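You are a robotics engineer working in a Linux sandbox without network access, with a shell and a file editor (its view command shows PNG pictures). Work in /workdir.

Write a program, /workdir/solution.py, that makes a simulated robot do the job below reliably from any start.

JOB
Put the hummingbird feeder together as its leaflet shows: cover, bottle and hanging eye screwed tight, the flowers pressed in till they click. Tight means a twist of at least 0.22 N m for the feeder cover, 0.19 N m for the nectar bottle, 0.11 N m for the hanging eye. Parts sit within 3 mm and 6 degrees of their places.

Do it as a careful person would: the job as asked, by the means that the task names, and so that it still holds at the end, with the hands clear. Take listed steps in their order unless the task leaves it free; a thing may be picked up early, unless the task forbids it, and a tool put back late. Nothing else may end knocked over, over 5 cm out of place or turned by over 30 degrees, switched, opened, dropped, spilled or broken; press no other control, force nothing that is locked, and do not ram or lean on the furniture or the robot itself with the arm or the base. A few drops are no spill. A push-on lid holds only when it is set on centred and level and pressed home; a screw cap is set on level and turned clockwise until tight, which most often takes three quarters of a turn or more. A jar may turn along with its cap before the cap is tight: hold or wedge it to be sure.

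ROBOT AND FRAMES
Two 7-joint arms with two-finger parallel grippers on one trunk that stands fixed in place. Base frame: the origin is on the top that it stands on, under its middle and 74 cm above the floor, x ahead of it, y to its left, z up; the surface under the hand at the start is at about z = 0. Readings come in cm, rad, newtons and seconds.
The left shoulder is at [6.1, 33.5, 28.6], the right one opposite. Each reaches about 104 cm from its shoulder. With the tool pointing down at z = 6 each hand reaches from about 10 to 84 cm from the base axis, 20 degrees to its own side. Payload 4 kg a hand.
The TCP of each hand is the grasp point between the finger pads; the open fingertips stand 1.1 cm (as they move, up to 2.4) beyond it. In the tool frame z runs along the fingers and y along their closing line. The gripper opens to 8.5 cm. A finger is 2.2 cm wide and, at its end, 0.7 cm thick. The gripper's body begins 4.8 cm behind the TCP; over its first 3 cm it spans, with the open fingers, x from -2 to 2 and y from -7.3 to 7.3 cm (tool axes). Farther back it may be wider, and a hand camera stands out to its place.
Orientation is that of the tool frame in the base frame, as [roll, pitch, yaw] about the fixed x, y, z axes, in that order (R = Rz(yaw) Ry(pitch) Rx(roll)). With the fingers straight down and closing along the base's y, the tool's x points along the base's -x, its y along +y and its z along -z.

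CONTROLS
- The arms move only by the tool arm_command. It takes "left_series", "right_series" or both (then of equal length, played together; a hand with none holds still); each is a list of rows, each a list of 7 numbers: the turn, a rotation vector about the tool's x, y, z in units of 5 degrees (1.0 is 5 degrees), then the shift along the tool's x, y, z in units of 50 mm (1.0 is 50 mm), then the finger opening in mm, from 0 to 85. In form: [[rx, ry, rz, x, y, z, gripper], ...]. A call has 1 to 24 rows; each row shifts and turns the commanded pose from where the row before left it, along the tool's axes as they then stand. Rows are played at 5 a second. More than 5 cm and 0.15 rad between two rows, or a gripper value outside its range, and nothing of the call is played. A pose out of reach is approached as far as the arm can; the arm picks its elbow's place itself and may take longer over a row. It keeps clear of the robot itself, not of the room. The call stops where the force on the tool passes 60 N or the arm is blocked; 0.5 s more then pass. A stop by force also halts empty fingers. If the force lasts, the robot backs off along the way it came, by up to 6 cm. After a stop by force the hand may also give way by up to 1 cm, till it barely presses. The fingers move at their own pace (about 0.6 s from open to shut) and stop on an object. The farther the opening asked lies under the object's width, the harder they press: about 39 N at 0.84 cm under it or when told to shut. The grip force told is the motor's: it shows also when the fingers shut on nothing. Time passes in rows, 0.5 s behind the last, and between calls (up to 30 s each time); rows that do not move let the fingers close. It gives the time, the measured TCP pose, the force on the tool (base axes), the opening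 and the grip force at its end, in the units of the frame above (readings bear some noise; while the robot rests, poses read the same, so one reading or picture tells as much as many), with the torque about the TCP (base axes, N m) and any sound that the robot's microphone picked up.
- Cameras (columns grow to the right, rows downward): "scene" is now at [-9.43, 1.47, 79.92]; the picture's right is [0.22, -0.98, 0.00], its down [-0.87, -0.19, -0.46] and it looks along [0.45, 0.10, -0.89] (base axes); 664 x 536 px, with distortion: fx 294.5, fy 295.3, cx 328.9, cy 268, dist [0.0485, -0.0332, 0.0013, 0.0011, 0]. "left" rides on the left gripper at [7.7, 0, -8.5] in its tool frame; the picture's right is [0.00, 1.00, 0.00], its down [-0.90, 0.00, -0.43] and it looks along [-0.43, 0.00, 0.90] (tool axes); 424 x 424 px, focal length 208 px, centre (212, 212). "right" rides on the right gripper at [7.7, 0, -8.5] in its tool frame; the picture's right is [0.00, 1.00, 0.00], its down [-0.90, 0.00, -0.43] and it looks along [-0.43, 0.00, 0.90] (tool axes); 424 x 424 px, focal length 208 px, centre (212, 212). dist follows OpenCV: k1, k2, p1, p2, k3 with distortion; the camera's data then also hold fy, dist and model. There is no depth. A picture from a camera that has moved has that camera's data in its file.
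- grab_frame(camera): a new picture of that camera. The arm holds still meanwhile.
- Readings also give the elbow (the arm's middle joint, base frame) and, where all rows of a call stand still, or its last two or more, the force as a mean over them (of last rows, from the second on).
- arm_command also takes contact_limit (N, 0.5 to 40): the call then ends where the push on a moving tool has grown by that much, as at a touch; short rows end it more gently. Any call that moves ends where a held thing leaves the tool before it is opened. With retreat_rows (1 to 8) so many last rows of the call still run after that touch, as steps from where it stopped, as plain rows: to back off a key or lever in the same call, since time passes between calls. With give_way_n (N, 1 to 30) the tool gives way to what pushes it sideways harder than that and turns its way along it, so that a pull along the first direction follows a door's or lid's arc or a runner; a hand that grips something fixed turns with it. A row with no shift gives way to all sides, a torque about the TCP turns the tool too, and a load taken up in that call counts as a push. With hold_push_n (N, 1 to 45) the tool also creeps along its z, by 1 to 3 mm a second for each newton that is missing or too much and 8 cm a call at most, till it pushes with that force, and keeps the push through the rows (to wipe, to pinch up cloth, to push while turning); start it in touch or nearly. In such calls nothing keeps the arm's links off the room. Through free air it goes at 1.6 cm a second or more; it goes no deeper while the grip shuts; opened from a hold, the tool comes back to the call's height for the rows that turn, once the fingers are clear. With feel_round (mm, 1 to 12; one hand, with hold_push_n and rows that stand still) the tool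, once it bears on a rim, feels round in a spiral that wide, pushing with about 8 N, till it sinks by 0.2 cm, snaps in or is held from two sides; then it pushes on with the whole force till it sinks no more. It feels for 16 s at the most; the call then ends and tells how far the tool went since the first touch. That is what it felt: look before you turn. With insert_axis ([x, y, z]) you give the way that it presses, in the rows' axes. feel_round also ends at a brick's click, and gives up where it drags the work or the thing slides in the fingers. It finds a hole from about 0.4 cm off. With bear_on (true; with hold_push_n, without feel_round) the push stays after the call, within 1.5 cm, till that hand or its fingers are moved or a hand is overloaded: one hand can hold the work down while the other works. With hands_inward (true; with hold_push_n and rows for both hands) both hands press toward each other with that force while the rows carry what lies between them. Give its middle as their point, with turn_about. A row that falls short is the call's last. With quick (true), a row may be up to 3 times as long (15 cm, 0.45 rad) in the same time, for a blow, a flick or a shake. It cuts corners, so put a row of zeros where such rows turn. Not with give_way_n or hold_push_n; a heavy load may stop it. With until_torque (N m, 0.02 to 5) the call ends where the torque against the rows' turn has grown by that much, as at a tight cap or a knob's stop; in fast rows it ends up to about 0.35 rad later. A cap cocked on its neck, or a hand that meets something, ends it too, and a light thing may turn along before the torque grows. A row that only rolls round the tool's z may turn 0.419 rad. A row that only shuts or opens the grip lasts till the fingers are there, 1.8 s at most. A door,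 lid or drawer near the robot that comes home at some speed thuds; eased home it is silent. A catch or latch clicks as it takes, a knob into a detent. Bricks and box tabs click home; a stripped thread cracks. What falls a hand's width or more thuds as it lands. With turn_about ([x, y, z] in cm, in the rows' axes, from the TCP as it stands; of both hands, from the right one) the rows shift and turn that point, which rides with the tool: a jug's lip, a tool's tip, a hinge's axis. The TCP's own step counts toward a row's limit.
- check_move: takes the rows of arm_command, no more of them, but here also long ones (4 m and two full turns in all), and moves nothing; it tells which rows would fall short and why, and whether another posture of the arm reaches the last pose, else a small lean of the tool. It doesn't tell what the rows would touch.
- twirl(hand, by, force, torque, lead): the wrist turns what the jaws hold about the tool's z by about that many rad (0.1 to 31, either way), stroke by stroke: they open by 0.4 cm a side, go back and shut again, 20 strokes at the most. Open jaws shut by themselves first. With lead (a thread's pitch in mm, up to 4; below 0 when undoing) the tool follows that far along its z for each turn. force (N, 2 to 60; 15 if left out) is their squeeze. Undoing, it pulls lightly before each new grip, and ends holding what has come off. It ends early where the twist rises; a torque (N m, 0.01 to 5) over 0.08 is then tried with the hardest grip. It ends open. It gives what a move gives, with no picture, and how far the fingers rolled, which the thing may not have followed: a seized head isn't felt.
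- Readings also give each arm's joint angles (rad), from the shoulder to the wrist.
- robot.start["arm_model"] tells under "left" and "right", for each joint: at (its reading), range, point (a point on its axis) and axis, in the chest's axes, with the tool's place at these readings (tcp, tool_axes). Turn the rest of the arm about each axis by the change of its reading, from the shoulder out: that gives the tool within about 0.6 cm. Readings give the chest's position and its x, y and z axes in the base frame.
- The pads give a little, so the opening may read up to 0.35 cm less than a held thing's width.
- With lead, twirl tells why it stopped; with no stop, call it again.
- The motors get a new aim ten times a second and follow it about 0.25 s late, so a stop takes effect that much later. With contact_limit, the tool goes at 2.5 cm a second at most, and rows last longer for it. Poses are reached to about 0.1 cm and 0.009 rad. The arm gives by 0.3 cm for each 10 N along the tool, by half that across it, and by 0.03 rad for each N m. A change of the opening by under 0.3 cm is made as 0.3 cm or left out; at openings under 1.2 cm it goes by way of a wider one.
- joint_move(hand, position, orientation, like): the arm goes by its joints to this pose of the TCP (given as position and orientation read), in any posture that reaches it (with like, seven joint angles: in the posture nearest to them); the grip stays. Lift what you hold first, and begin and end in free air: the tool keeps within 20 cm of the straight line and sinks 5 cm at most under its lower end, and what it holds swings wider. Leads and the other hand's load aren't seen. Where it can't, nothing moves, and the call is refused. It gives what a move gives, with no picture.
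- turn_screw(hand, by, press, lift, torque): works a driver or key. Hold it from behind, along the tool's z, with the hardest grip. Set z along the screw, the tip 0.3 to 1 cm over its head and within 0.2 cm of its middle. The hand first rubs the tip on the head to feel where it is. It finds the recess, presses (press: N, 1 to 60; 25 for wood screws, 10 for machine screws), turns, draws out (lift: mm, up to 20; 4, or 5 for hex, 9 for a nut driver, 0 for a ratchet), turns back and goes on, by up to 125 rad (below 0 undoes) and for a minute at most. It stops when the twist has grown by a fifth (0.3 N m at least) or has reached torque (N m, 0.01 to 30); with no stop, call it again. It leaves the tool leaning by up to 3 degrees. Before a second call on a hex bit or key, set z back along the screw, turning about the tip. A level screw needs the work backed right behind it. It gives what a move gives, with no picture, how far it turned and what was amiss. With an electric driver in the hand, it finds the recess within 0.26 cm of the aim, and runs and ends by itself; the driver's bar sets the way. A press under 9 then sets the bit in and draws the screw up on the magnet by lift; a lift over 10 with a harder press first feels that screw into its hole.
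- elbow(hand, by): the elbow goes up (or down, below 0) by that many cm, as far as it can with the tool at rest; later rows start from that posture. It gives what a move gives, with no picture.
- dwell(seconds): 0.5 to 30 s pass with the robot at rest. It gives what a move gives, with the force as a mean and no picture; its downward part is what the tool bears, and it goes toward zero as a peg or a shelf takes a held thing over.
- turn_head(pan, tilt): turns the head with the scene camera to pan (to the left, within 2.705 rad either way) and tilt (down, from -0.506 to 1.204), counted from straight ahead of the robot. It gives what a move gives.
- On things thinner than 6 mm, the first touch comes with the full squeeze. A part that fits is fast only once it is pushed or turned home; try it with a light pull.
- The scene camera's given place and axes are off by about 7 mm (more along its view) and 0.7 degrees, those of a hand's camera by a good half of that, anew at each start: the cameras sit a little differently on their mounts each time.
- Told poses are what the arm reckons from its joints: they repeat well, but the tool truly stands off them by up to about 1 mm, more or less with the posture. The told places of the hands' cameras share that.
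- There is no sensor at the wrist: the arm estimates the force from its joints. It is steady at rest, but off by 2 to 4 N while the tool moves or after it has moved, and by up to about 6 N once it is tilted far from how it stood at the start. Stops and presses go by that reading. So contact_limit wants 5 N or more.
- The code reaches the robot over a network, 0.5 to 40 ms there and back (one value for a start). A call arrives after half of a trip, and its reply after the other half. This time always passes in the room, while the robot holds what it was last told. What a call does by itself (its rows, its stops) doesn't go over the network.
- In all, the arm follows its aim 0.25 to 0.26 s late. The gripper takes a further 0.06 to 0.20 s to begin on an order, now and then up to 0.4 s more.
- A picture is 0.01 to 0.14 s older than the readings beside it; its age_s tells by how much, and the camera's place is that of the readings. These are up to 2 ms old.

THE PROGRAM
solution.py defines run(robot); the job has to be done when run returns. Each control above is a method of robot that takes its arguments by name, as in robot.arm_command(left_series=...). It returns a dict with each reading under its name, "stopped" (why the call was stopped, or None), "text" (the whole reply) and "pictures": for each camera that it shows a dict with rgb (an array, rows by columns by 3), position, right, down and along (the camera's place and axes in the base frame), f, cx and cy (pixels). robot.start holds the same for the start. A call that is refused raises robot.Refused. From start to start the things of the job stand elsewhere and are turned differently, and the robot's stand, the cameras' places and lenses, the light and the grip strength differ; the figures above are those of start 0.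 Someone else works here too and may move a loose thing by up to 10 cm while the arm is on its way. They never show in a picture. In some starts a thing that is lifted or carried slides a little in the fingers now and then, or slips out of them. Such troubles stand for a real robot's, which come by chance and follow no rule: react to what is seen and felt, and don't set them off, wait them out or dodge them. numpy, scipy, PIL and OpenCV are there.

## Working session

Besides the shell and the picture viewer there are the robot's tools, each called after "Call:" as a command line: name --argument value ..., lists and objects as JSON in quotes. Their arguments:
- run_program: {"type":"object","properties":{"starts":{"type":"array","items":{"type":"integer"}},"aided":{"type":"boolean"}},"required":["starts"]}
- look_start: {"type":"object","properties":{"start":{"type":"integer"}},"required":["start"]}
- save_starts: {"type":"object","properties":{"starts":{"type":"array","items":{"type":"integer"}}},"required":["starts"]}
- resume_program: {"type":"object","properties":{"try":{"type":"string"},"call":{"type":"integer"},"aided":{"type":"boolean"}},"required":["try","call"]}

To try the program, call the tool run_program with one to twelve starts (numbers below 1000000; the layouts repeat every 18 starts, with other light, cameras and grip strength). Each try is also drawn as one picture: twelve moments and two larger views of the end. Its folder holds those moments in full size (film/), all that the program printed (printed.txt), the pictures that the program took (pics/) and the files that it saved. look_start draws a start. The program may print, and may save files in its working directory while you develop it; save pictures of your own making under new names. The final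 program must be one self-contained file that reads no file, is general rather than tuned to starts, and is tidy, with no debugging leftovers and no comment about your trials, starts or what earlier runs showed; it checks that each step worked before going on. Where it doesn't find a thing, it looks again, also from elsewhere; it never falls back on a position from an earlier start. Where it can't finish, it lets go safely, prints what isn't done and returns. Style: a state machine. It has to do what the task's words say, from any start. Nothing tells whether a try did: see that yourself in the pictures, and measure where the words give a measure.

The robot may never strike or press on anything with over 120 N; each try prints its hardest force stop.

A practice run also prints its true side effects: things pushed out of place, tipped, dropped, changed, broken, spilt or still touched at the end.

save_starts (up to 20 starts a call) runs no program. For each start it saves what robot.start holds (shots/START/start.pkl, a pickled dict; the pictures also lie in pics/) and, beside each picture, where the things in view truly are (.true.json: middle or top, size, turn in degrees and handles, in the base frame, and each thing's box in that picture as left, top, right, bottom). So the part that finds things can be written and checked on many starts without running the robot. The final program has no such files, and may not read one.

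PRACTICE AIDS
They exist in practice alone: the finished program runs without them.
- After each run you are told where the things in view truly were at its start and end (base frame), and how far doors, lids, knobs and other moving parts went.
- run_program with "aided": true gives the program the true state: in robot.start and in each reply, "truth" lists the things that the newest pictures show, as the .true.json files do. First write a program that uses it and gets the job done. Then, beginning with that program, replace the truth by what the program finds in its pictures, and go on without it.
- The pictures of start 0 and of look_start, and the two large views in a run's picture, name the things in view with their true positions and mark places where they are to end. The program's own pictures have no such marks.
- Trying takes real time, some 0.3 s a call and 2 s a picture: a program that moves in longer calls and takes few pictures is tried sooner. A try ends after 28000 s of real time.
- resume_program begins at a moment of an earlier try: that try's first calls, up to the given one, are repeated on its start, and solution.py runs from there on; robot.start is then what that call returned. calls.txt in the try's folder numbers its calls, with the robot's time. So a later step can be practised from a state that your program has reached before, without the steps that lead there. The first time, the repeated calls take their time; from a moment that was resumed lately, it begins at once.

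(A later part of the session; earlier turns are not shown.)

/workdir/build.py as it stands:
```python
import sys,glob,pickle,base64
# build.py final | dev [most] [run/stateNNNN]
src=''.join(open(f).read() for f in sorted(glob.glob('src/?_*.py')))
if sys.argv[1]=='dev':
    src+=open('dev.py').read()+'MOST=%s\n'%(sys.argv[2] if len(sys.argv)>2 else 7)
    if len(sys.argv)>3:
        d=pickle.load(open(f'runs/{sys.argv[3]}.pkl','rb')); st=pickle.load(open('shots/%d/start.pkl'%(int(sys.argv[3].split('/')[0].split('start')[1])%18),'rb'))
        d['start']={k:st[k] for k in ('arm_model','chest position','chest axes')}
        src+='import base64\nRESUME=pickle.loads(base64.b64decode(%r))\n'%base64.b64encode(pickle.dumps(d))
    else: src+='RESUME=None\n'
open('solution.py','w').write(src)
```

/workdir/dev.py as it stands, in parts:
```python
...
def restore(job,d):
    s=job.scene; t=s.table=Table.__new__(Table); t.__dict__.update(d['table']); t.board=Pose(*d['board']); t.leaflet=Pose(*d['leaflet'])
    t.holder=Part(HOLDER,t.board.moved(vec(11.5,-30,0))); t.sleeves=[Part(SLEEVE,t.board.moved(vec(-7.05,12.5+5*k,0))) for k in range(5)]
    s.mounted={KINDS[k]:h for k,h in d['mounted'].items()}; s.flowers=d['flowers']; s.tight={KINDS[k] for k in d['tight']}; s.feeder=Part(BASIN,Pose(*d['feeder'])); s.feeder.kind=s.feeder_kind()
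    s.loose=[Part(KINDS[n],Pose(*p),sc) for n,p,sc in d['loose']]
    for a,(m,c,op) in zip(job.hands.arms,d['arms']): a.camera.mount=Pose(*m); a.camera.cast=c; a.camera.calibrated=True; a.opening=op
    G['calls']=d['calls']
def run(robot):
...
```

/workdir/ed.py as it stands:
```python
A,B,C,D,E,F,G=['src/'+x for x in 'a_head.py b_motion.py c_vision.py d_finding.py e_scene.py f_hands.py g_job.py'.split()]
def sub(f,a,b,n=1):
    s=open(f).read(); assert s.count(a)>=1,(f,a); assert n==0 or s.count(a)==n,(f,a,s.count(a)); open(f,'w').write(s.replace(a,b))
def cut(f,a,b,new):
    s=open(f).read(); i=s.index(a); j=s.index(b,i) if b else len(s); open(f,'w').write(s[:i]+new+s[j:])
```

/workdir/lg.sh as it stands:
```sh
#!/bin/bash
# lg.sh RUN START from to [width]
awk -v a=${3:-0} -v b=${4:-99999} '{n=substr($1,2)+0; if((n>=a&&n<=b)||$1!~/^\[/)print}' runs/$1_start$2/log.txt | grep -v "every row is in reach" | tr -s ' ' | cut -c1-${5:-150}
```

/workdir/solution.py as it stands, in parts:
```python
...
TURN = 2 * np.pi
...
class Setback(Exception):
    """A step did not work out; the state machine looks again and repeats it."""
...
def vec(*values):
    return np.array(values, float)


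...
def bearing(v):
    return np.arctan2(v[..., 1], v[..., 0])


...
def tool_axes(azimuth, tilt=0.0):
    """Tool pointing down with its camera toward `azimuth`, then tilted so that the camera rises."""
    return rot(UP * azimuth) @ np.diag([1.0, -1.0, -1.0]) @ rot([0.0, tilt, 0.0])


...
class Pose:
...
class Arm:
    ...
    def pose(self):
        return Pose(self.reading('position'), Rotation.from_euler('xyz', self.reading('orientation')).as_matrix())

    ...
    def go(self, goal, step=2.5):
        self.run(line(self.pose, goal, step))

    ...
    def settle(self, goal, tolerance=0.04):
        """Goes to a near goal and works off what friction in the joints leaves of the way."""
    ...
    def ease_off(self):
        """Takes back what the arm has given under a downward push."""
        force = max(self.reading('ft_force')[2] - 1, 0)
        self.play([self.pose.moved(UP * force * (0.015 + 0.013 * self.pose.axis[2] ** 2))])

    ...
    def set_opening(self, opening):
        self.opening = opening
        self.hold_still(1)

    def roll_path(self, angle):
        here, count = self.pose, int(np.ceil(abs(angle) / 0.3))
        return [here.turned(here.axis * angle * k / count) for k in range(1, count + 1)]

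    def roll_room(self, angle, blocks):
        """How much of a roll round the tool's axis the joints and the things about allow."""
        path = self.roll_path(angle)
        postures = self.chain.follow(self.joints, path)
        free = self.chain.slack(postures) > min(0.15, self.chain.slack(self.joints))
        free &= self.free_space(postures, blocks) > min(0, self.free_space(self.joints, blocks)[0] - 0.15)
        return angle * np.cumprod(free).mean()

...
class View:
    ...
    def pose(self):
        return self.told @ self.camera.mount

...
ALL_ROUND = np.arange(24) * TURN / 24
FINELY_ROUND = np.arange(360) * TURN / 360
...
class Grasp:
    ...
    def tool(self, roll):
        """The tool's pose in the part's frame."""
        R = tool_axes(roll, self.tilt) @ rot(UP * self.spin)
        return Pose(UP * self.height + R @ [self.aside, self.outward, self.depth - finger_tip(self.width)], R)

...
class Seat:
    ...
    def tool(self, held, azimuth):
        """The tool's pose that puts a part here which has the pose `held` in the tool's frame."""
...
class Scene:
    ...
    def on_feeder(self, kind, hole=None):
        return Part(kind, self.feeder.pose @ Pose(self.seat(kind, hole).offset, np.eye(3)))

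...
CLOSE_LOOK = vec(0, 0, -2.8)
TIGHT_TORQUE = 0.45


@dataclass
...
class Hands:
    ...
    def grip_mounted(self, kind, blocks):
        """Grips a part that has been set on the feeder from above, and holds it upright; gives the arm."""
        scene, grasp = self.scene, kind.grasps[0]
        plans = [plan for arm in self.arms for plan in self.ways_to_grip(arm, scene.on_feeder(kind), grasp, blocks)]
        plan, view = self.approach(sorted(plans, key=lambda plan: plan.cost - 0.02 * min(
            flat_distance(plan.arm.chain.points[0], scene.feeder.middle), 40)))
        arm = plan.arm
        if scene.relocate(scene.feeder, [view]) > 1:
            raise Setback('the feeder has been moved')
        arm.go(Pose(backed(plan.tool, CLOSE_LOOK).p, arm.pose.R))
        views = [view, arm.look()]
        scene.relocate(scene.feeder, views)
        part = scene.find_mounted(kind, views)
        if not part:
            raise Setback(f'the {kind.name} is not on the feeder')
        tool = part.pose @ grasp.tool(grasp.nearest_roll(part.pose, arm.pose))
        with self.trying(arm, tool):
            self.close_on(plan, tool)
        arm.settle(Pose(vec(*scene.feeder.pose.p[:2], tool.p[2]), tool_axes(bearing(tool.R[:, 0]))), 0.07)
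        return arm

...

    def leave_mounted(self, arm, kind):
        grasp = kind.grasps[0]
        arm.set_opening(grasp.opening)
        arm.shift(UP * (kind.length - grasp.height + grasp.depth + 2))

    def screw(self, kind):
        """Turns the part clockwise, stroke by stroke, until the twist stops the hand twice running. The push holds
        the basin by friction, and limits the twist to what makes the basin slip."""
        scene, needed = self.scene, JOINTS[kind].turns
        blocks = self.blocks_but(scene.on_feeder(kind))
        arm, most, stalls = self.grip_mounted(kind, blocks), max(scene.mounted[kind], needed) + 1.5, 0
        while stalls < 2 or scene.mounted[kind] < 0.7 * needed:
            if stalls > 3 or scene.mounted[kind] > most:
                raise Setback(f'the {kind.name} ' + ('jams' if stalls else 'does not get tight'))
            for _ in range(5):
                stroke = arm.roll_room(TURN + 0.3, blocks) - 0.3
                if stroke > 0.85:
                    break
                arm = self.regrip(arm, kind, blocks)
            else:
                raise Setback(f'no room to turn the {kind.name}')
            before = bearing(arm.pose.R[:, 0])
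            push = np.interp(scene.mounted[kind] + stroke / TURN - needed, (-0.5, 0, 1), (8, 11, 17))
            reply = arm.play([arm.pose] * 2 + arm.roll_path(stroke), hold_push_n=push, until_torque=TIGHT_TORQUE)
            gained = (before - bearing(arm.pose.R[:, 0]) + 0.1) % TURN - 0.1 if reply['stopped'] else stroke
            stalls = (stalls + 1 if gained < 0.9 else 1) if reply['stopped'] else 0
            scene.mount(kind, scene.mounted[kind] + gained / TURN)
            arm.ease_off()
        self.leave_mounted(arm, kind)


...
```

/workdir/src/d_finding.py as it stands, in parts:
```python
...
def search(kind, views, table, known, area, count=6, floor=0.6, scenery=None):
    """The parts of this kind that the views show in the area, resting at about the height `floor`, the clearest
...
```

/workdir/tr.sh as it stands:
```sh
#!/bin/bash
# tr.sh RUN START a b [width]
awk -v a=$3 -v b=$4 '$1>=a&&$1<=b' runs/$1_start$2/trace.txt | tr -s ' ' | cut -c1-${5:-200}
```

Call:
resume_program --try "031_start46" --call 358 --aided true

```text
start 46: the program ran to its end; ended at 593 s after 36 calls; force stops 0; side effects: hb bottle is still touched; picture: runs/033_start46/film.png
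truly, at the start (base frame, cm): perch ring middle [42.5, 47.1, 1.4], turned 179.0 degrees; ant moat middle [33.5, 6.6, 2.0], turned 116.0 degrees; feeder cover middle [19.2, -7.0, 2.6], turned -156.0 degrees; feeding flower middle [24.7, 47.5, 2.1], turned 1.0 degrees; feeding flower middle [21.7, 32.4, 2.1], turned -83.0 degrees; feeding flower middle [21.6, 37.2, 2.1], turned 150.0 degrees; feeding flower middle [20.5, 21.8, 2.1], turned 168.0 degrees; nectar bottle middle [52.6, -7.6, 3.8], turned 85.0 degrees; hanging eye middle [45.7, -6.0, 1.6], turned -92.0 degrees; orange t-shirt middle [41.9, 68.2, 3.8], its own corners (two of the hem, then the upper outer ends) [[40.4, 66.2, 0.5], [41.2, 71.3, 0.6], [38.4, 76.6, 0.5], [47.0, 63.6, 0.5]], the middle of its top edge [41.5, 70.8, 7.4], 18% lying open; teal board middle [35.9, 21.0, 1.3], turned -90.0 degrees; nectar basin middle [31.4, 23.5, 2.6], turned -90.0 degrees; wash basket middle [36.9, 69.0, 2.8], turned -90.0 degrees; dryer ball middle [24.7, 64.5, 3.2], turned -90.0 degrees; hummingbird feeder leaflet middle [63.3, 21.0, 13.3], turned -90.0 degrees; folded teal t-shirt middle [44.0, -26.3, 3.1], turned -89.0 degrees
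truly, at the end (base frame, cm): perch ring middle [31.1, 24.2, 2.0], turned 154.0 degrees; ant moat middle [33.5, 6.6, 2.0], turned 116.0 degrees; feeder cover middle [31.1, 24.2, 5.0], turned -164.0 degrees; feeding flower middle [29.7, 20.1, 4.7], turned -123.0 degrees; feeding flower middle [34.7, 26.6, 4.7], turned 177.0 degrees; feeding flower middle [34.5, 21.6, 4.7], turned 162.0 degrees; feeding flower middle [29.9, 28.3, 4.7], turned -18.0 degrees; feeding flower middle [26.8, 24.3, 4.7], turned 153.0 degrees; nectar bottle middle [31.1, 24.2, 13.2], turned -83.0 degrees; hanging eye middle [45.7, -6.0, 1.6], turned -92.0 degrees; nectar basin middle [31.1, 24.2, 2.6], turned -101.0 degrees; teal board middle [35.9, 21.0, 1.3], turned -90.0 degrees; dryer ball middle [24.7, 64.5, 3.2], turned -90.0 degrees; hummingbird feeder leaflet middle [63.3, 21.0, 13.3], turned -90.0 degrees; orange t-shirt middle [41.9, 68.2, 3.8], its own corners (two of the hem, then the upper outer ends) [[40.4, 66.2, 0.5], [41.2, 71.3, 0.6], [38.4, 76.6, 0.5], [47.0, 63.6, 0.5]], the middle of its top edge [41.5, 70.8, 7.4], 18% lying open; wash basket middle [36.9, 69.0, 2.8], turned -90.0 degrees
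.9] t1 y-103.0  basin [31.4, 23.5, 2.7] t1 y-89.0
85  540 [31.64 23.8  18.23] ax [ 0.22 -0.32] F [-0.8  2.6 10.4] T [-0.42 -0.4   0.17] 5.68 bottle [31.4, 23.5, 13.7] t0 y172.0  basin [31.4, 23.5, 2.6] t0 y-89.0
open 542 [31.56 23.76 18.02] ax [-0.16 -0.53] F [-1.9  1.7  2.1] T [-0.34 -0.21 -0.03] 7.59 bottle [31.4, 23.5, 13.7] t0 y172.0  basin [31.4, 23.5, 2.6] t0 y-89.0
back 545 [31.53 23.81 18.02] ax [-0.16 -0.42] F [-1.4 -0.5  4.1] T [ 0.06 -0.22  0.07] 7.59 bottle [31.4, 23.5, 13.7] t0 y172.0  basin [31.4, 23.5, 2.6] t0 y-89.0
shut 547 [31.56 23.73 18.03] ax [-0.07 -0.34] F [ 0.  -2.9  3.8] T [ 0.   -0.25  0.05] 5.72 bottle [31.3, 23.5, 13.8] t0 y172.0  basin [31.4, 23.5, 2.6] t0 y-89.0
77  550 [31.39 23.68 18.03] ax [-0.37 -0.34] F [-3.9 -2.2  8.4] T [-0.17 -0.34 -0.01] 5.72 bottle [31.1, 23.7, 13.8] t1 y95.0  basin [31.1, 23.6, 2.7] t1 y-91.0
77  553 [31.15 23.9  18.06] ax [-1.02 -0.33] F [-5.9 -1.3  7. ] T [-0.07  0.02 -0.12] 5.72 bottle [31.1, 24.0, 13.8] t2 y18.0  basin [30.8, 23.9, 2.8] t1 y-96.0
77  557 [30.99 24.12 17.97] ax [-0.59  0.29] F [-6.9 -0.1  9. ] T [ 0.17 -0.15 -0.21] 5.72 bottle [31.1, 24.1, 13.7] t1 y-58.0  basin [30.9, 24.1, 2.7] t1 y-98.0
77  563 [31.16 24.25 17.87] ax [-0.23  0.27] F [-5.5  4.9  7.5] T [ 0.13 -0.63  0.18] 5.72 bottle [31.1, 24.0, 13.6] t1 y-135.0  basin [31.0, 24.2, 2.7] t1 y-100.0
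open 565 [31.21 24.1  17.92] ax [-0.54  0.64] F [-2.3  0.5  2.1] T [-0.18 -0.36 -0.07] 7.63 bottle [31.0, 24.2, 13.5] t0 y-135.0  basin [31.0, 24.2, 2.6] t0 y-100.0
back 571 [31.16 24.11 18.04] ax [-0.41  0.71] F [-2.4 -0.1  1.9] T [-0.07 -0.33 -0.02] 7.63 bottle [31.0, 24.2, 13.5] t0 y-135.0  basin [31.0, 24.2, 2.6] t0 y-100.0
shut 573 [31.08 24.11 18.01] ax [-0.41  0.71] F [-4.9  1.3  2.8] T [ 0.08 -0.43 -0.04] 5.72 bottle [31.0, 24.2, 13.5] t0 y-135.0  basin [31.0, 24.2, 2.6] t0 y-100.0
308  584 [31.19 24.19 17.75] ax [-0.38  0.4 ] F [-3.4 -0.2  7.2] T [-0.21 -0.39 -0.07] 5.72 bottle [31.1, 24.2, 13.2] t0 y-83.0  basin [31.1, 24.2, 2.6] t0 y-101.0
open 586 [31.2  24.18 17.74] ax [-0.48  0.36] F [-3.1  0.1  0.9] T [-0.08 -0.5  -0.16] 7.59 bottle [31.1, 24.2, 13.2] t0 y-83.0  basin [31.1, 24.2, 2.6] t0 y-101.0
back 592 [31.14 24.06 17.43] ax [-0.5   0.53] F [-1.3  0.2  2.6] T [ 0.01 -0.35  0.09] 7.59 bottle [31.1, 24.2, 13.2] t0 y-83.0  basin [31.1, 24.2, 2.6] t0 y-101.0
shut 593 [31.14 24.05 17.46] ax [-0.62  0.5 ] F [-0.8 -0.1  2.6] T [-0.15 -0.23  0.11] 5.76 bottle [31.1, 24.2, 13.2] t0 y-83.0  basin [31.1, 24.2, 2.6] t0 y-101.0
```

```bash
cd /workdir && cat > u30.py <<'EOF'
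import glob,re,numpy as np,sys
np.set_printoptions(precision=2,suppress=True,linewidth=250)
V=lambda k,l:np.array(re.search(' '+k+r'\[(.*?)\]',l).group(1).split(),float)
lo,hi={'eye':(22,26),'cover':(4,9),'bottle':(17,19.5)}[sys.argv[1]]
for d in sorted(sum((glob.glob('runs/%s_*'%p) for p in sys.argv[2:]),[])):
    try: L=open(d+'/trace.txt').read().split('\n')
    except: continue
    S=[];P=[]
    for a,b in zip(L,L[1:]):
        if not b or 'until_torque' not in b: continue
        p=V('p',b)
        if not lo<p[2]<hi: continue
        S.append((np.hypot(*(p-V('p',a))[:2]),np.hypot(*V('F',b)[:2]))); side=b.split()[3]; P+=[V('p',a),p]
    if S: S=np.array(S); print(d[5:],side,P[0][:2].round(),'n',len(S),'max drift %.2f'%S[:,0].max(),'maxF %.0f'%S[:,1].max(),'net',(P[-1]-P[0]))
EOF
python3 u30.py eye 027 028 029 030 031; python3 u30.py cover 029 030 031; grep -n "^EYE\|^COVER\|^BOTTLE" -A7 src/d_finding.py | cut -c1-170; sed -n '/^class Grasp/,/^@dataclass/p' src/d_finding.py
```

```text
027_start15 r [27. 19.] n 13 max drift 0.24 maxF 8 net [-0.03  0.33 -0.67]
027_start17 r [27. 19.] n 14 max drift 0.15 maxF 4 net [-0.03  0.11 -0.68]
027_start4 l [31.  8.] n 14 max drift 0.16 maxF 4 net [ 0.23  0.05 -0.64]
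027_start8 l [31. 24.] n 16 max drift 0.20 maxF 5 net [ 0.18  0.02 -0.57]
028_start1 r [31. 23.] n 14 max drift 0.09 maxF 4 net [ 0.13  0.18 -0.74]
028_start2 r [32. 24.] n 14 max drift 0.14 maxF 3 net [-0.05  0.08 -0.49]
028_start3 r [27.  9.] n 14 max drift 0.10 maxF 4 net [ 0.18  0.07 -0.77]
028_start7 r [26. 10.] n 13 max drift 0.17 maxF 4 net [ 0.25 -0.22 -0.58]
029_start24 l [27.  9.] n 14 max drift 0.18 maxF 3 net [ 0.25 -0.03 -0.63]
029_start27 r [27.  9.] n 13 max drift 0.35 maxF 6 net [ 0.33  0.08 -0.57]
029_start28 r [32. 24.] n 13 max drift 0.17 maxF 7 net [ 0.01  0.15 -0.92]
029_start29 r [26.  9.] n 14 max drift 0.15 maxF 3 net [ 0.29  0.15 -0.62]
029_start30 l [26.  9.] n 14 max drift 0.27 maxF 4 net [ 0.3  -0.45 -0.6 ]
030_start18 r [31. 24.] n 14 max drift 0.16 maxF 3 net [-0.07  0.14 -0.53]
030_start31 r [27.  9.] n 13 max drift 0.18 maxF 6 net [-0.02  0.12 -0.72]
030_start32 l [26.  9.] n 14 max drift 0.14 maxF 4 net [ 0.21 -0.07 -0.61]
031_start44 r [31. 24.] n 14 max drift 0.08 maxF 5 net [ 0.05  0.05 -0.45]
031_start52 r [26.  8.] n 12 max drift 0.10 maxF 5 net [-0.04 -0.1  -0.66]
031_start53 r [27. 19.] n 14 max drift 0.11 maxF 5 net [ 0.02  0.22 -0.58]
031_start59 r [26.  9.] n 14 max drift 0.26 maxF 4 net [ 0.09  0.18 -0.66]
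031_start65 l [27.  9.] n 13 max drift 0.11 maxF 3 net [ 0.22 -0.11 -0.56]
029_start23 r [26.  9.] n 3 max drift 0.09 maxF 3 net [-0.03  0.1  -0.8 ]
029_start24 r [26.  9.] n 3 max drift 0.24 maxF 5 net [-0.13  0.01 -0.74]
029_start27 r [26.  8.] n 3 max drift 0.11 maxF 3 net [ 0.    0.05 -0.69]
029_start28 r [32. 23.] n 3 max drift 0.18 maxF 6 net [ 0.02  0.02 -0.88]
029_start29 r [26.  9.] n 3 max drift 0.31 maxF 3 net [ 0.15 -0.05 -0.77]
029_start30 r [26.  9.] n 3 max drift 0.30 maxF 7 net [ 0.13 -0.04 -0.62]
030_start18 r [31. 24.] n 3 max drift 0.27 maxF 5 net [ 0.05  0.01 -0.7 ]
030_start31 r [26.  8.] n 3 max drift 0.15 maxF 2 net [ 0.11  0.06 -0.69]
030_start32 r [26.  9.] n 3 max drift 0.09 maxF 3 net [ 0.05 -0.01 -0.63]
030_start34 r [26.  9.] n 3 max drift 0.22 maxF 2 net [ 0.   -0.1  -0.85]
030_start41 r [26.  8.] n 3 max drift 0.07 maxF 1 net [ 0.01 -0.03 -0.7 ]
030_start47 r [26.  8.] n 3 max drift 0.05 maxF 1 net [-0.01  0.01 -0.7 ]
031_start44 r [31. 23.] n 3 max drift 0.21 maxF 5 net [ 0.1   0.21 -0.9 ]
031_start46 r [31. 24.] n 3 max drift 0.25 maxF 6 net [-0.09  0.32 -0.72]
031_start52 r [26.  8.] n 3 max drift 0.10 maxF 3 net [-0.08  0.02 -0.86]
031_start53 r [27. 18.] n 3 max drift 0.23 maxF 2 net [-0.05  0.05 -0.62]
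031_start59 r [26.  8.] n 3 max drift 0.13 maxF 4 net [-0.05  0.11 -0.75]
031_start65 r [26.  9.] n 3 max drift 0.32 maxF 3 net [ 0.01 -0.14 -0.47]
103:COVER = Kind('feeder cover', COVER_SHAPE, RED, [(1.4, 6.25), (3.4, 2.1)], [Rest(0, 1.2, 1.2, (0, 6.3), FIFTH_ROUND)],
104-             both_ways(2.6, 4.2, 6, (0, 0.85, 0, 0), (0.35, 0.6, 0.3, 2)))
105-FLOWER = Kind('flower', FLOWER_SHAPE, YELLOW, [(1.15, 0.35), (2.4, 1.25)],
106-              [Rest(0, 2.3, 2.3, (0, 0.6)), Rest(1.07, 0.6, 0.58, (0, 0.6), ALL_ROUND),
107-               Rest(np.pi / 2, 0.6, 1.2, (0, 0.6), ALL_ROUND), Rest(np.pi, 0.5, 1.9, (0, 0.6))],
108-              both_ways(1.98, 2.45, 3.7, (0, 0.45, 0, 0), (0.3, 0.4, 0.6, 0.3), (0.55, 0.36, 0.68, 0.6),
109-                        (0.8, 0.33, 0.68, 1), (0.85, 0.35, -0.2, 1.5), (1.1, 0.45, 0, 1.5), (1.35, 0.6, 0, 2),
110-                        (1.57, 0.7, 0, 2), (1.95, 0.5, 0.2, 2.5), (2.35, 0.3, 0, 3))
--
112:BOTTLE = Kind('nectar bottle', BOTTLE_SHAPE, RED, [(2.2, 1.55), (13.25, 2.88), (16.7, 0.3)],
113-              [Rest(0, 13, 13, (0, 2.9)), Rest(np.pi / 2, 12.65, 2.85, (0, 1.2), ALL_ROUND)],
114-              both_ways(12.65, 5.75, 7.6, (0, 1.8, 0, 0))
115-              + [grasp for height, cost in ((8.2, 1), (6.6, 1.2), (10, 1.4)) for grasp in both_ways(
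116-                  height, 5.65, 7.2, (1.1, 0.9, 0, cost), (1.33, 0.9, 0, cost + 0.1), (1.57, 0.9, 0, cost + 0.2))
117-                 + both_ways(height, 5.65, 7.2, (1.9, 0.9, 0, cost + 0.8))], 0.17)
118-MOAT = Kind('ant moat', MOAT_SHAPE, RED, [(2.2, 2.7)],
119-            [Rest(0, 1.6, 1.6, (0, 2.7)), Rest(1.48, 1.1, 2.6, (0, 2), ALL_ROUND), Rest(np.pi, 1.1, 1.1, (0, 2.7))],
--
122:EYE = Kind('hanging eye', EYE_SHAPE, BRASS, [(1.9, 0.8), (4.8, 1.5)],
123-           [Rest(0, 2.4, 2.4, (0, 1.5), ALL_ROUND[:12]), Rest(1.76, 2.4, 0.7, (0, 2), ALL_ROUND)],
124-           [Grasp(3.3, 0.63, 4.2, tilt, 0.9 - abs(tilt), cost=abs(tilt), rolls=(0, np.pi)) for tilt in (0, 0.4, -0.4)]
125-           + both_ways(0.8, 1.58, 3.2, (1.57, 0.6, 0, 1), (1.4, 0.45, -0.1, 1.1), (1.76, 0.6, 0, 1.2),
126-                       (1.57, 0.4, 0, 1.5), (2.0, 0.35, 0, 2), (1.15, 0.3, -0.33, 2.2))
127-           + [Grasp(2.33, 4.62, 5.8, tilt, 0.68, aside, 3 + abs(aside) / 2, FINELY_ROUND[::5], spin=spin)
128-              for tilt, aside, spin in product((1.5, 1.76), (0, 0.4, -0.4, 0.8, -0.8), (1.57, -1.57))], 0.5)
129-SLEEVE_FLOOR = 0.2
class Grasp:
    """A way to hold a part: at `height` on its axis, with the tool tilted from that axis, rolled round it and
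    spun round its own. The point held lies `depth` behind the fingertips, `aside` of the pads' middle and
    `outward` of the axis."""
    height: float
    width: float
    opening: float
    tilt: float
    depth: float
    aside: float = 0.0
    cost: float = 0.0
    rolls: np.ndarray = tuple(ALL_ROUND)
    outward: float = 0.0
    spin: float = 0.0
    margin: float = 0.1

    @property
    def release(self):
        return min(self.opening, self.width + 1.2)

    @property
    def cramped(self):
        """The same grasp for a narrow place: the fingers open less, and their tips may graze."""
        rolls = self.rolls if len(self.rolls) < len(ALL_ROUND) else FINELY_ROUND[::5]
        return replace(self, opening=min(self.opening, self.width + 0.8), rolls=rolls, margin=-0.2)

    def tool(self, roll):
        """The tool's pose in the part's frame."""
        R = tool_axes(roll, self.tilt) @ rot(UP * self.spin)
        return Pose(UP * self.height + R @ [self.aside, self.outward, self.depth - finger_tip(self.width)], R)

    def nearest_roll(self, pose, tool):
        """The roll at which a part with this pose is gripped with the least turn of the tool."""
        rolls = self.rolls if len(self.rolls) < len(ALL_ROUND) else FINELY_ROUND
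        return max(rolls, key=lambda roll: np.trace(pose.R @ self.tool(roll).R @ tool.R.T))


def both_ways(height, width, opening, *ways):
    """Grasps from rows of tilt, depth, aside and cost, with the camera on the high side or on the low side."""
    return [Grasp(height, width, opening, sign * tilt, depth, sign * aside, cost + 0.1 * (sign < 0))
            for tilt, depth, aside, cost in ways for sign in ((1, -1) if tilt else (1,))]


@dataclass(eq=False)
```

```bash
cd /workdir && cat > e.py <<'EOF'
from ed import *
sub(B,'''    def roll_room(self, angle, blocks):''','''    def roll_to(self, angle, place):
        """Rolls by the angle and ends upright at the place, which it makes for while the joints are in motion."""
        last = 0.5 * np.sign(angle)
        self.run(self.roll_path(angle - last))
        self.go(Pose(place, tool_axes(bearing(self.pose.R[:, 0]) - last)))

    def roll_room(self, angle, blocks):''')
cut(F,'''        arm.settle(Pose(vec(*scene.feeder.pose.p[:2], tool.p[2])''','''    def leave_mounted''','''        arm.go(Pose(vec(*scene.feeder.pose.p[:2], tool.p[2]), tool_axes(bearing(tool.R[:, 0]))))
        return arm

    def regrip(self, arm, kind, blocks):
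        """Opens the fingers, rolls the hand back and grips again; where there is no room for that, it comes anew.
        A round part is gripped twice, crosswise, to centre it. Gives the arm that holds the part then."""
        grasp = kind.grasps[0]
        place = vec(*arm.pose.p[:2], max(arm.pose.p[2], (self.scene.on_feeder(kind).pose @ grasp.tool(0)).p[2]))
        arm.set_opening(grasp.opening)
        back = -arm.roll_room(-TURN - 0.3, blocks)
        back = back if grasp.is_round else np.pi * (back // np.pi)
        if back < 1:
            self.failures.append((arm, arm.pose))
            self.leave_mounted(arm, kind)
            return self.grip_mounted(kind, blocks)
        if grasp.is_round and back > 2.3:
            arm.roll_to(np.pi / 2 - back, place)
            arm.set_opening(0)
            arm.set_opening(grasp.opening)
            back = np.pi / 2
        arm.roll_to(-back, place)
        arm.set_opening(0)
        if abs(arm.gap - grasp.width) > 0.3:
            raise Setback(f'the fingers missed the {kind.name}')
        return arm

''')
sub(F,'''        arm, most, stalls = self.grip_mounted(kind, blocks), max(scene.mounted[kind], needed) + 1.5, 0
''','''        arm, most, stalls = self.grip_mounted(kind, blocks), max(scene.mounted[kind], needed) + 1.5, 0
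        longest = FIRST_STROKE if kind.grasps[0].is_round else TURN
''')
sub(F,'''                stroke = arm.roll_room(TURN + 0.3, blocks) - 0.3
                if stroke > 0.85:
                    break
                arm = self.regrip(arm, kind, blocks)
''','''                stroke = arm.roll_room(max(longest, 0) + 0.3, blocks) - 0.3
                if stroke > 0.85:
                    break
                arm, longest = self.regrip(arm, kind, blocks), TURN
''')
sub(F,'''            arm.ease_off()
        self.leave_mounted''','''            longest -= gained
            arm.ease_off()
        self.leave_mounted''')
sub(F,'''TIGHT_TORQUE = 0.45
''','''TIGHT_TORQUE = 0.45
FIRST_STROKE = 1.4
''')
sub(D,'''    @property
    def release(self):''','''    @property
    def is_round(self):
        return len(self.rolls) >= len(ALL_ROUND)

    @property
    def release(self):''')
sub(D,"rolls = self.rolls if len(self.rolls) < len(ALL_ROUND) else FINELY_ROUND[::5]","rolls = FINELY_ROUND[::5] if self.is_round else self.rolls")
sub(D,"rolls = self.rolls if len(self.rolls) < len(ALL_ROUND) else FINELY_ROUND\n","rolls = FINELY_ROUND if self.is_round else self.rolls\n")
sub('dev.py',"t.leaflet=Pose(*d['leaflet'])","t.leaflet=Pose(*d['leaflet']); t.deck=None")
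EOF
python3 e.py && python3 build.py dev 4 031_start46/state0345 && python3 -c "import ast;ast.parse(open('/workdir/solution.py').read())"
```

```text
(no output)
```

Call:
resume_program --try "031_start46" --call 345 --aided true

```text
start 46: the program ran to its end; ended at 997 s after 252 calls; force stops 0; side effects: none; picture: runs/034_start46/film.png
truly, at the start (base frame, cm): perch ring middle [42.5, 47.1, 1.4], turned 179.0 degrees; ant moat middle [33.5, 6.6, 2.0], turned 116.0 degrees; feeder cover middle [19.2, -7.0, 2.6], turned -156.0 degrees; feeding flower middle [24.7, 47.5, 2.1], turned 1.0 degrees; feeding flower middle [21.7, 32.4, 2.1], turned -83.0 degrees; feeding flower middle [21.6, 37.2, 2.1], turned 150.0 degrees; feeding flower middle [20.5, 21.8, 2.1], turned 168.0 degrees; nectar bottle middle [52.6, -7.6, 3.8], turned 85.0 degrees; hanging eye middle [45.7, -6.0, 1.6], turned -92.0 degrees; orange t-shirt middle [41.9, 68.2, 3.8], its own corners (two of the hem, then the upper outer ends) [[40.4, 66.2, 0.5], [41.2, 71.3, 0.6], [38.4, 76.6, 0.5], [47.0, 63.6, 0.5]], the middle of its top edge [41.5, 70.8, 7.4], 18% lying open; teal board middle [35.9, 21.0, 1.3], turned -90.0 degrees; nectar basin middle [31.4, 23.5, 2.6], turned -90.0 degrees; wash basket middle [36.9, 69.0, 2.8], turned -90.0 degrees; dryer ball middle [24.7, 64.5, 3.2], turned -90.0 degrees; hummingbird feeder leaflet middle [63.3, 21.0, 13.3], turned -90.0 degrees; folded teal t-shirt middle [44.0, -26.3, 3.1], turned -89.0 degrees
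truly, at the end (base frame, cm): perch ring middle [31.6, 24.6, 2.0], turned 142.0 degrees; ant moat middle [31.6, 24.6, 19.1], turned 109.0 degrees; feeder cover middle [31.7, 24.6, 5.0], turned -176.0 degrees; feeding flower middle [29.4, 20.9, 4.7], turned -135.0 degrees; feeding flower middle [34.5, 21.3, 4.7], turned 150.0 degrees; feeding flower middle [31.3, 28.9, 4.7], turned -30.0 degrees; feeding flower middle [27.5, 25.6, 4.7], turned 141.0 degrees; nectar bottle middle [31.7, 24.6, 13.1], turned 55.0 degrees; hanging eye middle [31.7, 24.6, 22.6], turned 162.0 degrees; dryer ball middle [24.7, 64.5, 3.2], turned -90.0 degrees; orange t-shirt middle [41.9, 68.2, 3.8], its own corners (two of the hem, then the upper outer ends) [[40.4, 66.2, 0.5], [41.2, 71.3, 0.6], [38.4, 76.6, 0.5], [47.0, 63.6, 0.5]], the middle of its top edge [41.5, 70.8, 7.4], 18% lying open; wash basket middle [36.9, 69.0, 2.8], turned -90.0 degrees
[597 997s] the feeder is put together
```

```bash
cd /workdir && ./lg.sh 034 46 345 600 170 | grep -v "plan\|held"; ./tr.sh 034 46 357 402 200 | cut -d' ' -f1,5-
```

```text
[345 523s] step: look the table over
[345 523s] step: screw the bottle tight
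[348 526s] seen feeder [31.33 23.84 2.6 ] lean 1 ERR [ 0.03 0.14 -0. ] t0 moved 0.18 score 0.79
[350 527s] seen feeder [31.32 23.86 2.63] lean 1 ERR [0.02 0.16 0.03] t0 moved 0.03 score 0.77
[350 527s] on feeder bottle [31.18 23.83 13.95] lean 1 ERR [-0.12 0.13 0.15] t0 share 0.95
[361 538s] gap 5.68
[363 543s] push 8.00 rows 7 d [ 0.3 0.05 -0.08] F [-1.4 1.8 8. ] Tz -0.11 
[373 566s] push 8.00 rows 20 d [-0.06 0.38 -0.04] F [-1.7 6.5 6.7] Tz 0.07 
[383 593s] push 8.82 rows 20 d [ 0.04 0.04 -0.28] F [-3.2 -1. 8.6] Tz -0.01 
[393 619s] push 13.97 rows 20 d [-0.06 0.06 -0.17] F [-2.4 2.2 2.7] Tz -0.27 stopped in row 16 (right hand)
[395 621s] push 14.01 rows 8 d [ 0.12 -0.02 -0.01] F [-1.5 1.3 2.6] Tz -0.15 stopped in row 4 (right hand):
[398 624s] turned 2.55
[404 638s] seen feeder [31.67 24.55 2.54] lean 1 ERR [ 0.07 0.15 -0.06] t0 moved 0.93 score 0.69
[404 638s] on feeder bottle [31.75 24.54 12.96] lean 0 ERR [ 0.15 0.14 -0.14] t0 share 0.92
[404 638s] step: put the ant moat over the stud
[407 642s] seen moat [33.51 6.62 2. ] lean 0 ERR [0.01 0.02 0. ] t0 moved 0.07 score 0.96
[409 643s] seen moat [33.56 6.57 2.03] lean 0 ERR [ 0.06 -0.03 0.03] t0 moved 0.08 score 0.84
[417 651s] gap 5.28
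[422 655s] seen feeder [31.6 24.6 2.6] lean 1 ERR [ 0. 0.2 -0. ] t0 moved 0.21 score 0.75
[424 656s] seen feeder [31.62 24.67 2.6 ] lean 1 ERR [0.02 0.27 0. ] t0 moved 0.08 score 0.73
[438 673s] lowered [3.44, 3.45, 0.08] at [-0.1 -0.04 0.08] tool z [-0. 0. -1.]
[446 690s] seen feeder [31.62 24.63 2.59] lean 0 ERR [ 0.02 0.23 -0.01] t0 moved 0.09 score 0.69
[446 690s] on feeder moat [31.76 24.63 18.99] lean 0 ERR [ 0.06 0.13 -0.11] t0 share 0.95
[446 690s] step: set the hanging eye on
[449 707s] seen eye [45.79 -6.11 1.6 ] lean 101 ERR [ 0.09 -0.11 0. ] t101 moved 0.29 score 0.74
[451 708s] seen eye [45.79 -6.11 1.59] lean 101 ERR [ 0.09 -0.11 -0.01] t101 moved 0.02 score 0.72
[454 712s] gap 4.69
[461 725s] lowered [-0.26] at [ 0.07 -0.01 -0.26] tool z [ 0. 0. -1.]
[467 737s] seen eye [42.3 11.07 1.6 ] lean 101 ERR [ 0.1 -0.03 0. ] t101 moved 0.29 score 0.84
[469 738s] seen eye [42.32 11.04 1.59] lean 101 ERR [ 0.12 -0.06 -0.01] t101 moved 0.04 score 0.82
[473 743s] gap 1.61
[478 749s] seen feeder [31.67 24.79 2.51] lean 0 ERR [ 0.07 0.39 -0.09] t0 moved 0.20 score 0.62
[480 750s] seen feeder [31.73 24.79 2.5 ] lean 0 ERR [ 0.13 0.39 -0.1 ] t0 moved 0.04 score 0.62
[485 756s] lowered [-0.01] at [-0.02 -0.08 -0.01] tool z [-0.26 0.97 -0.02]
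[487 758s] step: screw the hanging eye tight
[490 762s] seen feeder [31.8 24.55 2.6 ] lean 0 ERR [ 0.1 0.15 -0. ] t0 moved 0.30 score 0.72
[492 763s] seen feeder [31.77 24.49 2.6 ] lean 0 ERR [0.07 0.09 0. ] t0 moved 0.07 score 0.70
[492 763s] on feeder eye [31.91 24.5 23.18] lean 1 ERR [ 0.21 0.1 -0.02] t0 share 0.65
[502 775s] gap 0.64
[504 779s] push 8.00 rows 8 d [-0.03 -0.05 -0.05] F [-4.1 -3.3 8.8] Tz -0.03 
[510 792s] push 8.00 rows 12 d [-0.02 0.06 -0.06] F [-4. -0.1 7.5] Tz -0.05 
[516 806s] push 8.00 rows 12 d [ 0.05 -0.08 -0.03] F [-3. -1.8 8.9] Tz -0.03 
[522 819s] push 8.00 rows 13 d [-0.05 0.03 -0.03] F [-2.2 0.1 7. ] Tz -0.06 
[528 834s] push 8.00 rows 12 d [ 0.01 0.03 -0.05] F [-1.1 -1.2 9.2] Tz -0.12 
[534 849s] push 8.00 rows 13 d [ 0.01 -0.02 -0.05] F [-1.6 -2. 7.1] Tz 0.11 
[540 864s] push 8.00 rows 12 d [ 0.02 0.03 -0.04] F [-1.3 -0.3 8.2] Tz 0.00 
[546 878s] push 8.00 rows 13 d [ 0.02 -0.09 -0.06] F [-2. -1.7 5. ] Tz -0.05 
[552 892s] push 8.00 rows 13 d [-0.01 0.12 -0.03] F [-0.4 -0.9 7.9] Tz -0.27 
[558 908s] push 8.00 rows 12 d [ 0. -0.02 -0.05] F [ 0.1 -1.3 7.8] Tz -0.03 
[564 926s] push 8.00 rows 13 d [ 0.03 -0.01 -0.09] F [-2.5 -1.8 6.8] Tz -0.07 
[570 939s] push 9.57 rows 12 d [-0.01 0.04 -0.05] F [-3.8 -2.6 9.9] Tz 0.03 
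[576 952s] push 12.71 rows 13 d [ 0.01 0.01 -0.03] F [-3.2 2.7 2.6] Tz -0.17 stopped in row 9 (right hand):
[578 955s] push 12.71 rows 7 d [-0.03 0.01 -0.01] F [-2.2 -0.2 1.9] Tz 0.04 stopped in row 4 (right hand):
[581 958s] turned 6.12
[587 972s] seen feeder [31.61 24.71 2.61] lean 0 ERR [-0.09 0.11 0.01] t0 moved 0.28 score 0.61
[587 972s] on feeder eye [31.71 24.64 22.53] lean 1 ERR [ 0.01 0.04 -0.07] t0 share 0.62
[587 972s] step: check the feeder
[593 986s] seen feeder [31.61 24.71 2.58] lean 0 ERR [-0.09 0.11 -0.02] t0 moved 0.05 score 0.72
[593 986s] read ['perch ring', 'feeder cover', 'nectar bottle', 'ant moat', 'hanging eye'] {3: True, 2: True, 0: True, 1: True, 4: True}
[597 997s] the feeder is put together
[597 997s] cpu 28.08
357 n1 sum [-0.1 0.09 0.05 -0.01 -0.03 -0. ] g76 {} p[31.07 23.8 18.43] o[3.13 0. 2.38] F[-2.7 1.8 1. ] T[-0.24 -0.3 -0.19] gap 7.63 
358 n1 sum [ 0.01 -0.14 0.03 -0.02 0.03 0.01] g76 {} p[31.18 23.87 18.43] o[3.13 0. 2.38] F[-1.6 1.3 0.9] T[-0.27 -0.17 -0.12] gap 7.63 
359 n1 sum [ 0.01 -0.14 0.03 0. -0.04 0.01] g76 {} p[31.07 23.82 18.39] o[3.13 0.01 2.38] F[-2. 1.3 1.6] T[-0.3 -0.37 -0.09] gap 7.63 
360 n1 sum [-0.07 0.09 0.04 -0.02 0.02 -0.01] g76 {} p[31.07 23.82 18.39] o[3.13 0.01 2.38] F[-2.1 1.4 1.5] T[-0.3 -0.38 -0.09] gap 7.63 
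361 n1 sum [0. 0. 0. 0. 0. 0.] g0 {} p[31.15 23.85 18.42] o[3.13 0.01 2.37] F[0.2 2.9 3.1] T[-0.29 -0.33 -0.05] gap 5.68 
362 n1 sum [ 0.6 0.63 -0.44 -0.12 0.15 0.01] g0 {} p[31.2 23.84 18.41] o[3.14 0. 2.38] F[-2.6 1.1 3. ] T[-0.33 -0.42 -0.12] gap 5.68 
363 n7 sum [ 0. 0. 80.21 0. 0. 0. ] g0 {'hold_push_n': np.float64(8.0), 'until_torque': 0.45} p[31.5 23.89 18.33] o[ 3.14 -0.01 0.98] F[-1.4 1.8 8. ] T[-0.28 -0.53 -0.11] gap 5.68 
364 n1 sum [ 0. 0. 0. 0. 0. -0.2] g0 {} p[31.5 23.89 18.33] o[ 3.14 -0.01 0.98] F[-0.1 2.5 5.5] T[-0.22 -0.47 -0.1 ] gap 5.68 
365 n1 sum [0. 0. 0. 0. 0. 0.] g76 {} p[31.5 23.89 18.32] o[ 3.14 -0.01 0.98] F[-0.8 0.8 1.6] T[-0.16 -0.16 -0.11] gap 7.59 
366 n4 sum [ 0. 0. -52.8 0. 0. 0. ] g76 {} p[31.33 23.84 18.05] o[-3.14 -0.01 1.91] F[-0.9 2.2 1.9] T[-0.23 -0.17 0.07] gap 7.59 
367 n4 sum [ -0.02 -0.3 -28.65 -0.04 0.17 -0.28] g76 {} p[31.52 23.9 18.32] o[-3.14 0. 2.4 ] F[-1.6 0.7 -0.7] T[-0.22 -0.18 -0.06] gap 7.59 
368 n1 sum [0. 0. 0. 0. 0. 0.] g0 {} p[31.41 23.81 18.34] o[-3.14 0. 2.41] F[-3.1 -1.7 1.9] T[-0.1 -0.22 -0.32] gap 5.76 
369 n1 sum [0. 0. 0. 0. 0. 0.] g76 {} p[31.51 23.84 18.34] o[-3.14 0. 2.41] F[-2.1 0.4 2.3] T[-0.18 -0.39 -0.16] gap 7.63 
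370 n4 sum [ 0. 0. -61.35 0. 0. 0. ] g76 {} p[31.45 23.84 18.37] o[-3.14 0. -2.81] F[-3.3 -0.4 2. ] T[ 0.03 -0.46 0.12] gap 7.63 
371 n4 sum [ -0.06 0.1 -28.65 -0.07 0.02 0.04] g76 {} p[31.58 23.92 18.32] o[ 3.14 0. -2.31] F[-3.2 2.2 1. ] T[-0.23 -0.38 -0.03] gap 7.63 
372 n1 sum [0. 0. 0. 0. 0. 0.] g0 {} p[31.59 23.92 18.3 ] o[-3.14 0. -2.31] F[-2.3 2.3 1.2] T[-0.26 -0.22 -0.06] gap 5.76 
373 n20 sum [ 0. 0. 308.56 0. 0. 0. ] g0 {'hold_push_n': np.float64(8.0), 'until_torque': 0.45} p[31.53 24.3 18.26] o[-3.14 0.02 -1.41] F[-1.7 6.5 6.7] T[-0.01 -0.22 0.07] gap 5.76 
374 n1 sum [ 0. 0. 0. -0. -0. -0.16] g0 {} p[31.53 24.27 18.26] o[-3.14 0.02 -1.41] F[-1.9 5.9 7.2] T[ 0.11 -0.27 0.12] gap 5.76 
375 n1 sum [0. 0. 0. 0. 0. 0.] g76 {} p[31.52 24.3 18.24] o[-3.14 0.01 -1.41] F[-1.7 0.4 2.7] T[-0.07 -0.18 0.08] gap 7.63 
376 n13 sum [ 0. 0. -207.11 0. 0. 0. ] g76 {} p[31.63 23.92 17.87] o[3.14 0. 2.2 ] F[-2.1 0.8 1.2] T[-0.12 -0.25 -0.09] gap 7.63 
377 n4 sum [ 0.09 0.02 -28.65 0.31 0.19 -0.39] g76 {} p[31.45 24.26 18.2 ] o[-3.14 -0.01 2.71] F[-1.2 -1.3 1.7] T[-0.07 -0.06 0.04] gap 7.63 
378 n1 sum [0. 0. 0. 0. 0. 0.] g0 {} p[31.47 24.32 18.43] o[ 3.14 -0. 2.71] F[0.5 0.5 3.7] T[ 0.01 -0.14 -0.14] gap 5.72 
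379 n1 sum [0. 0. 0. 0. 0. 0.] g76 {} p[31.45 24.28 18.25] o[ 3.14 -0. 2.71] F[-3.5 -1.1 1. ] T[ 0.18 -0.41 -0.02] gap 7.63 
380 n4 sum [ 0. 0. -61.35 0. 0. 0. ] g76 {} p[31.37 24.25 18.23] o[ 3.14 -0. -2.51] F[-1.6 0.2 2.1] T[ 0. -0.11 -0.02] gap 7.63 
381 n4 sum [ 0.34 -0.03 -28.65 -0.12 -0.1 -0.03] g76 {} p[31.59 24.32 18.32] o[-3.14 -0. -2.01] F[-1.4 1.9 2.3] T[-0.33 0. 0. ] gap 7.63 
382 n1 sum [0. 0. 0. 0. 0. 0.] g0 {} p[31.55 24.32 18.35] o[-3.14 0. -2.01] F[-1.1 1.8 1.1] T[ 0. -0.17 -0.26] gap 5.72 
383 n20 sum [ 0. 0. 308.56 0. 0. 0. ] g0 {'hold_push_n': np.float64(8.822407277181355), 'until_torque': 0.45} p[31.59 24.36 18.07] o[-3.13 0. -1.1 ] F[-3.2 -1. 8.6] T[ 0.19 -0.11 -0.01] 
384 n1 sum [ 0. 0. 0. 0. -0. -0.21] g0 {} p[31.61 24.38 18.07] o[-3.14 0. -1.11] F[-2.9 -0.9 5.9] T[ 0.18 -0.39 -0.05] gap 5.72 
385 n1 sum [0. 0. 0. 0. 0. 0.] g76 {} p[31.6 24.36 18.06] o[-3.13 0. -1.11] F[-2. 1.3 2.4] T[-0.32 -0.33 -0.16] gap 7.63 
386 n12 sum [ 0. 0. -189.96 0. 0. 0. ] g76 {} p[31.62 24.28 17.72] o[3.14 0.01 2.21] F[-3.2 1.1 2.1] T[-0.15 -0.32 -0.2 ] gap 7.63 
387 n4 sum [ 0.13 0.33 -28.65 0.07 0.07 -0.35] g76 {} p[31.63 24.41 18.11] o[-3.14 0. 2.71] F[-1.7 2.5 0.7] T[-0.45 -0.32 -0.04] gap 7.63 
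388 n1 sum [0. 0. 0. 0. 0. 0.] g0 {} p[31.6 24.38 18.08] o[-3.14 0. 2.71] F[-1.8 2. 0.8] T[-0.47 -0.31 0.07] gap 5.68 
389 n1 sum [0. 0. 0. 0. 0. 0.] g76 {} p[31.61 24.38 18.08] o[-3.14 0. 2.71] F[-1.4 2.5 0.7] T[-0.49 -0.29 0.07] gap 7.59 
390 n4 sum [ 0. 0. -61.35 0. 0. 0. ] g76 {} p[31.62 24.36 18.12] o[-3.14 -0. -2.5 ] F[-1.4 0. 1.6] T[ 0.2 -0.13 -0.02] gap 7.59 
391 n4 sum [ 0.01 -0.18 -28.65 -0.01 0.02 0.05] g76 {} p[31.56 24.41 18.06] o[ 3.14 -0. -2.01] F[-2.5 -0.8 0.3] T[ 0.04 -0.43 -0.23] gap 7.59 
392 n1 sum [0. 0. 0. 0. 0. 0.] g0 {} p[31.6 24.42 18.14] o[ 3.14 -0. -2.01] F[-2.3 -0.4 2.3] T[-0.06 -0.31 -0.17] gap 5.72 
393 n20 sum [ 0. 0. 308.56 0. 0. 0. ] g0 {'hold_push_n': np.float64(13.965160154786073), 'until_torque': 0.45} p[31.54 24.48 17.97] o[ 3.14 -0. 0.54] F[-2.4 2.2 2.7] T[-0.13 -0.27 -0.27]
394 n1 sum [ 0. 0. 0. 0. 0. -0.05] g0 {} p[31.54 24.47 17.97] o[ 3.14 -0. 0.54] F[-2.5 2.5 2. ] T[-0.12 -0.23 -0.22] gap 5.72 
395 n8 sum [ 0. 0. 97.08 0. 0. 0. ] g0 {'hold_push_n': np.float64(14.006228898017497), 'until_torque': 0.45} p[31.66 24.45 17.96] o[ 3.14 -0.01 0.42] F[-1.5 1.3 2.6] T[-0.07 -0.14 -0.15]
396 n1 sum [ 0. 0. 0. 0. 0. -0.04] g0 {} p[31.65 24.47 17.96] o[ 3.14 -0.01 0.42] F[-0.2 0.7 2.5] T[-0.09 -0.16 -0.09] gap 5.72 
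397 n1 sum [0. 0. 0. 0. 0. 0.] g76 {} p[31.52 24.53 17.95] o[ 3.14 -0.01 0.43] F[-1.7 0.6 1.6] T[-0.18 -0.18 0.09] gap 7.59 
398 n4 sum [ 0. 0. 0. 0.04 0.03 -7.85] g76 {} p[31.52 24.49 25.84] o[ 3.14 -0.01 0.43] F[-2.9 -0.7 0.1] T[ 0.25 -0.29 -0.18] gap 7.59 
399 n7 sum [ 8.91 -26.12 38.46 3.5 2.11 1.68] g85 {} p[35.01 22.8 23.53] o[-3.14 0.45 -0.26] F[-2.6 -0.8 0.7] T[ 0.01 -0.37 0.1 ] gap 8.51 
401 n1 sum [0. 0. 0. 0. 0. 0.] g85 {} p[35. 22.81 23.51] o[-3.14 0.45 -0.26] F[-2.7 -0.7 0.7] T[ 0. -0.38 0.1 ] gap 8.51 
402 n1 sum [0 0 0 0 0 0] g0 {} p[27.48 22.83 23.45] o[-3.14 0.45 -2.88] F[-2.5 -0.1 2.6] T[-0.21 -0.13 -0.21] gap 8.51 
```

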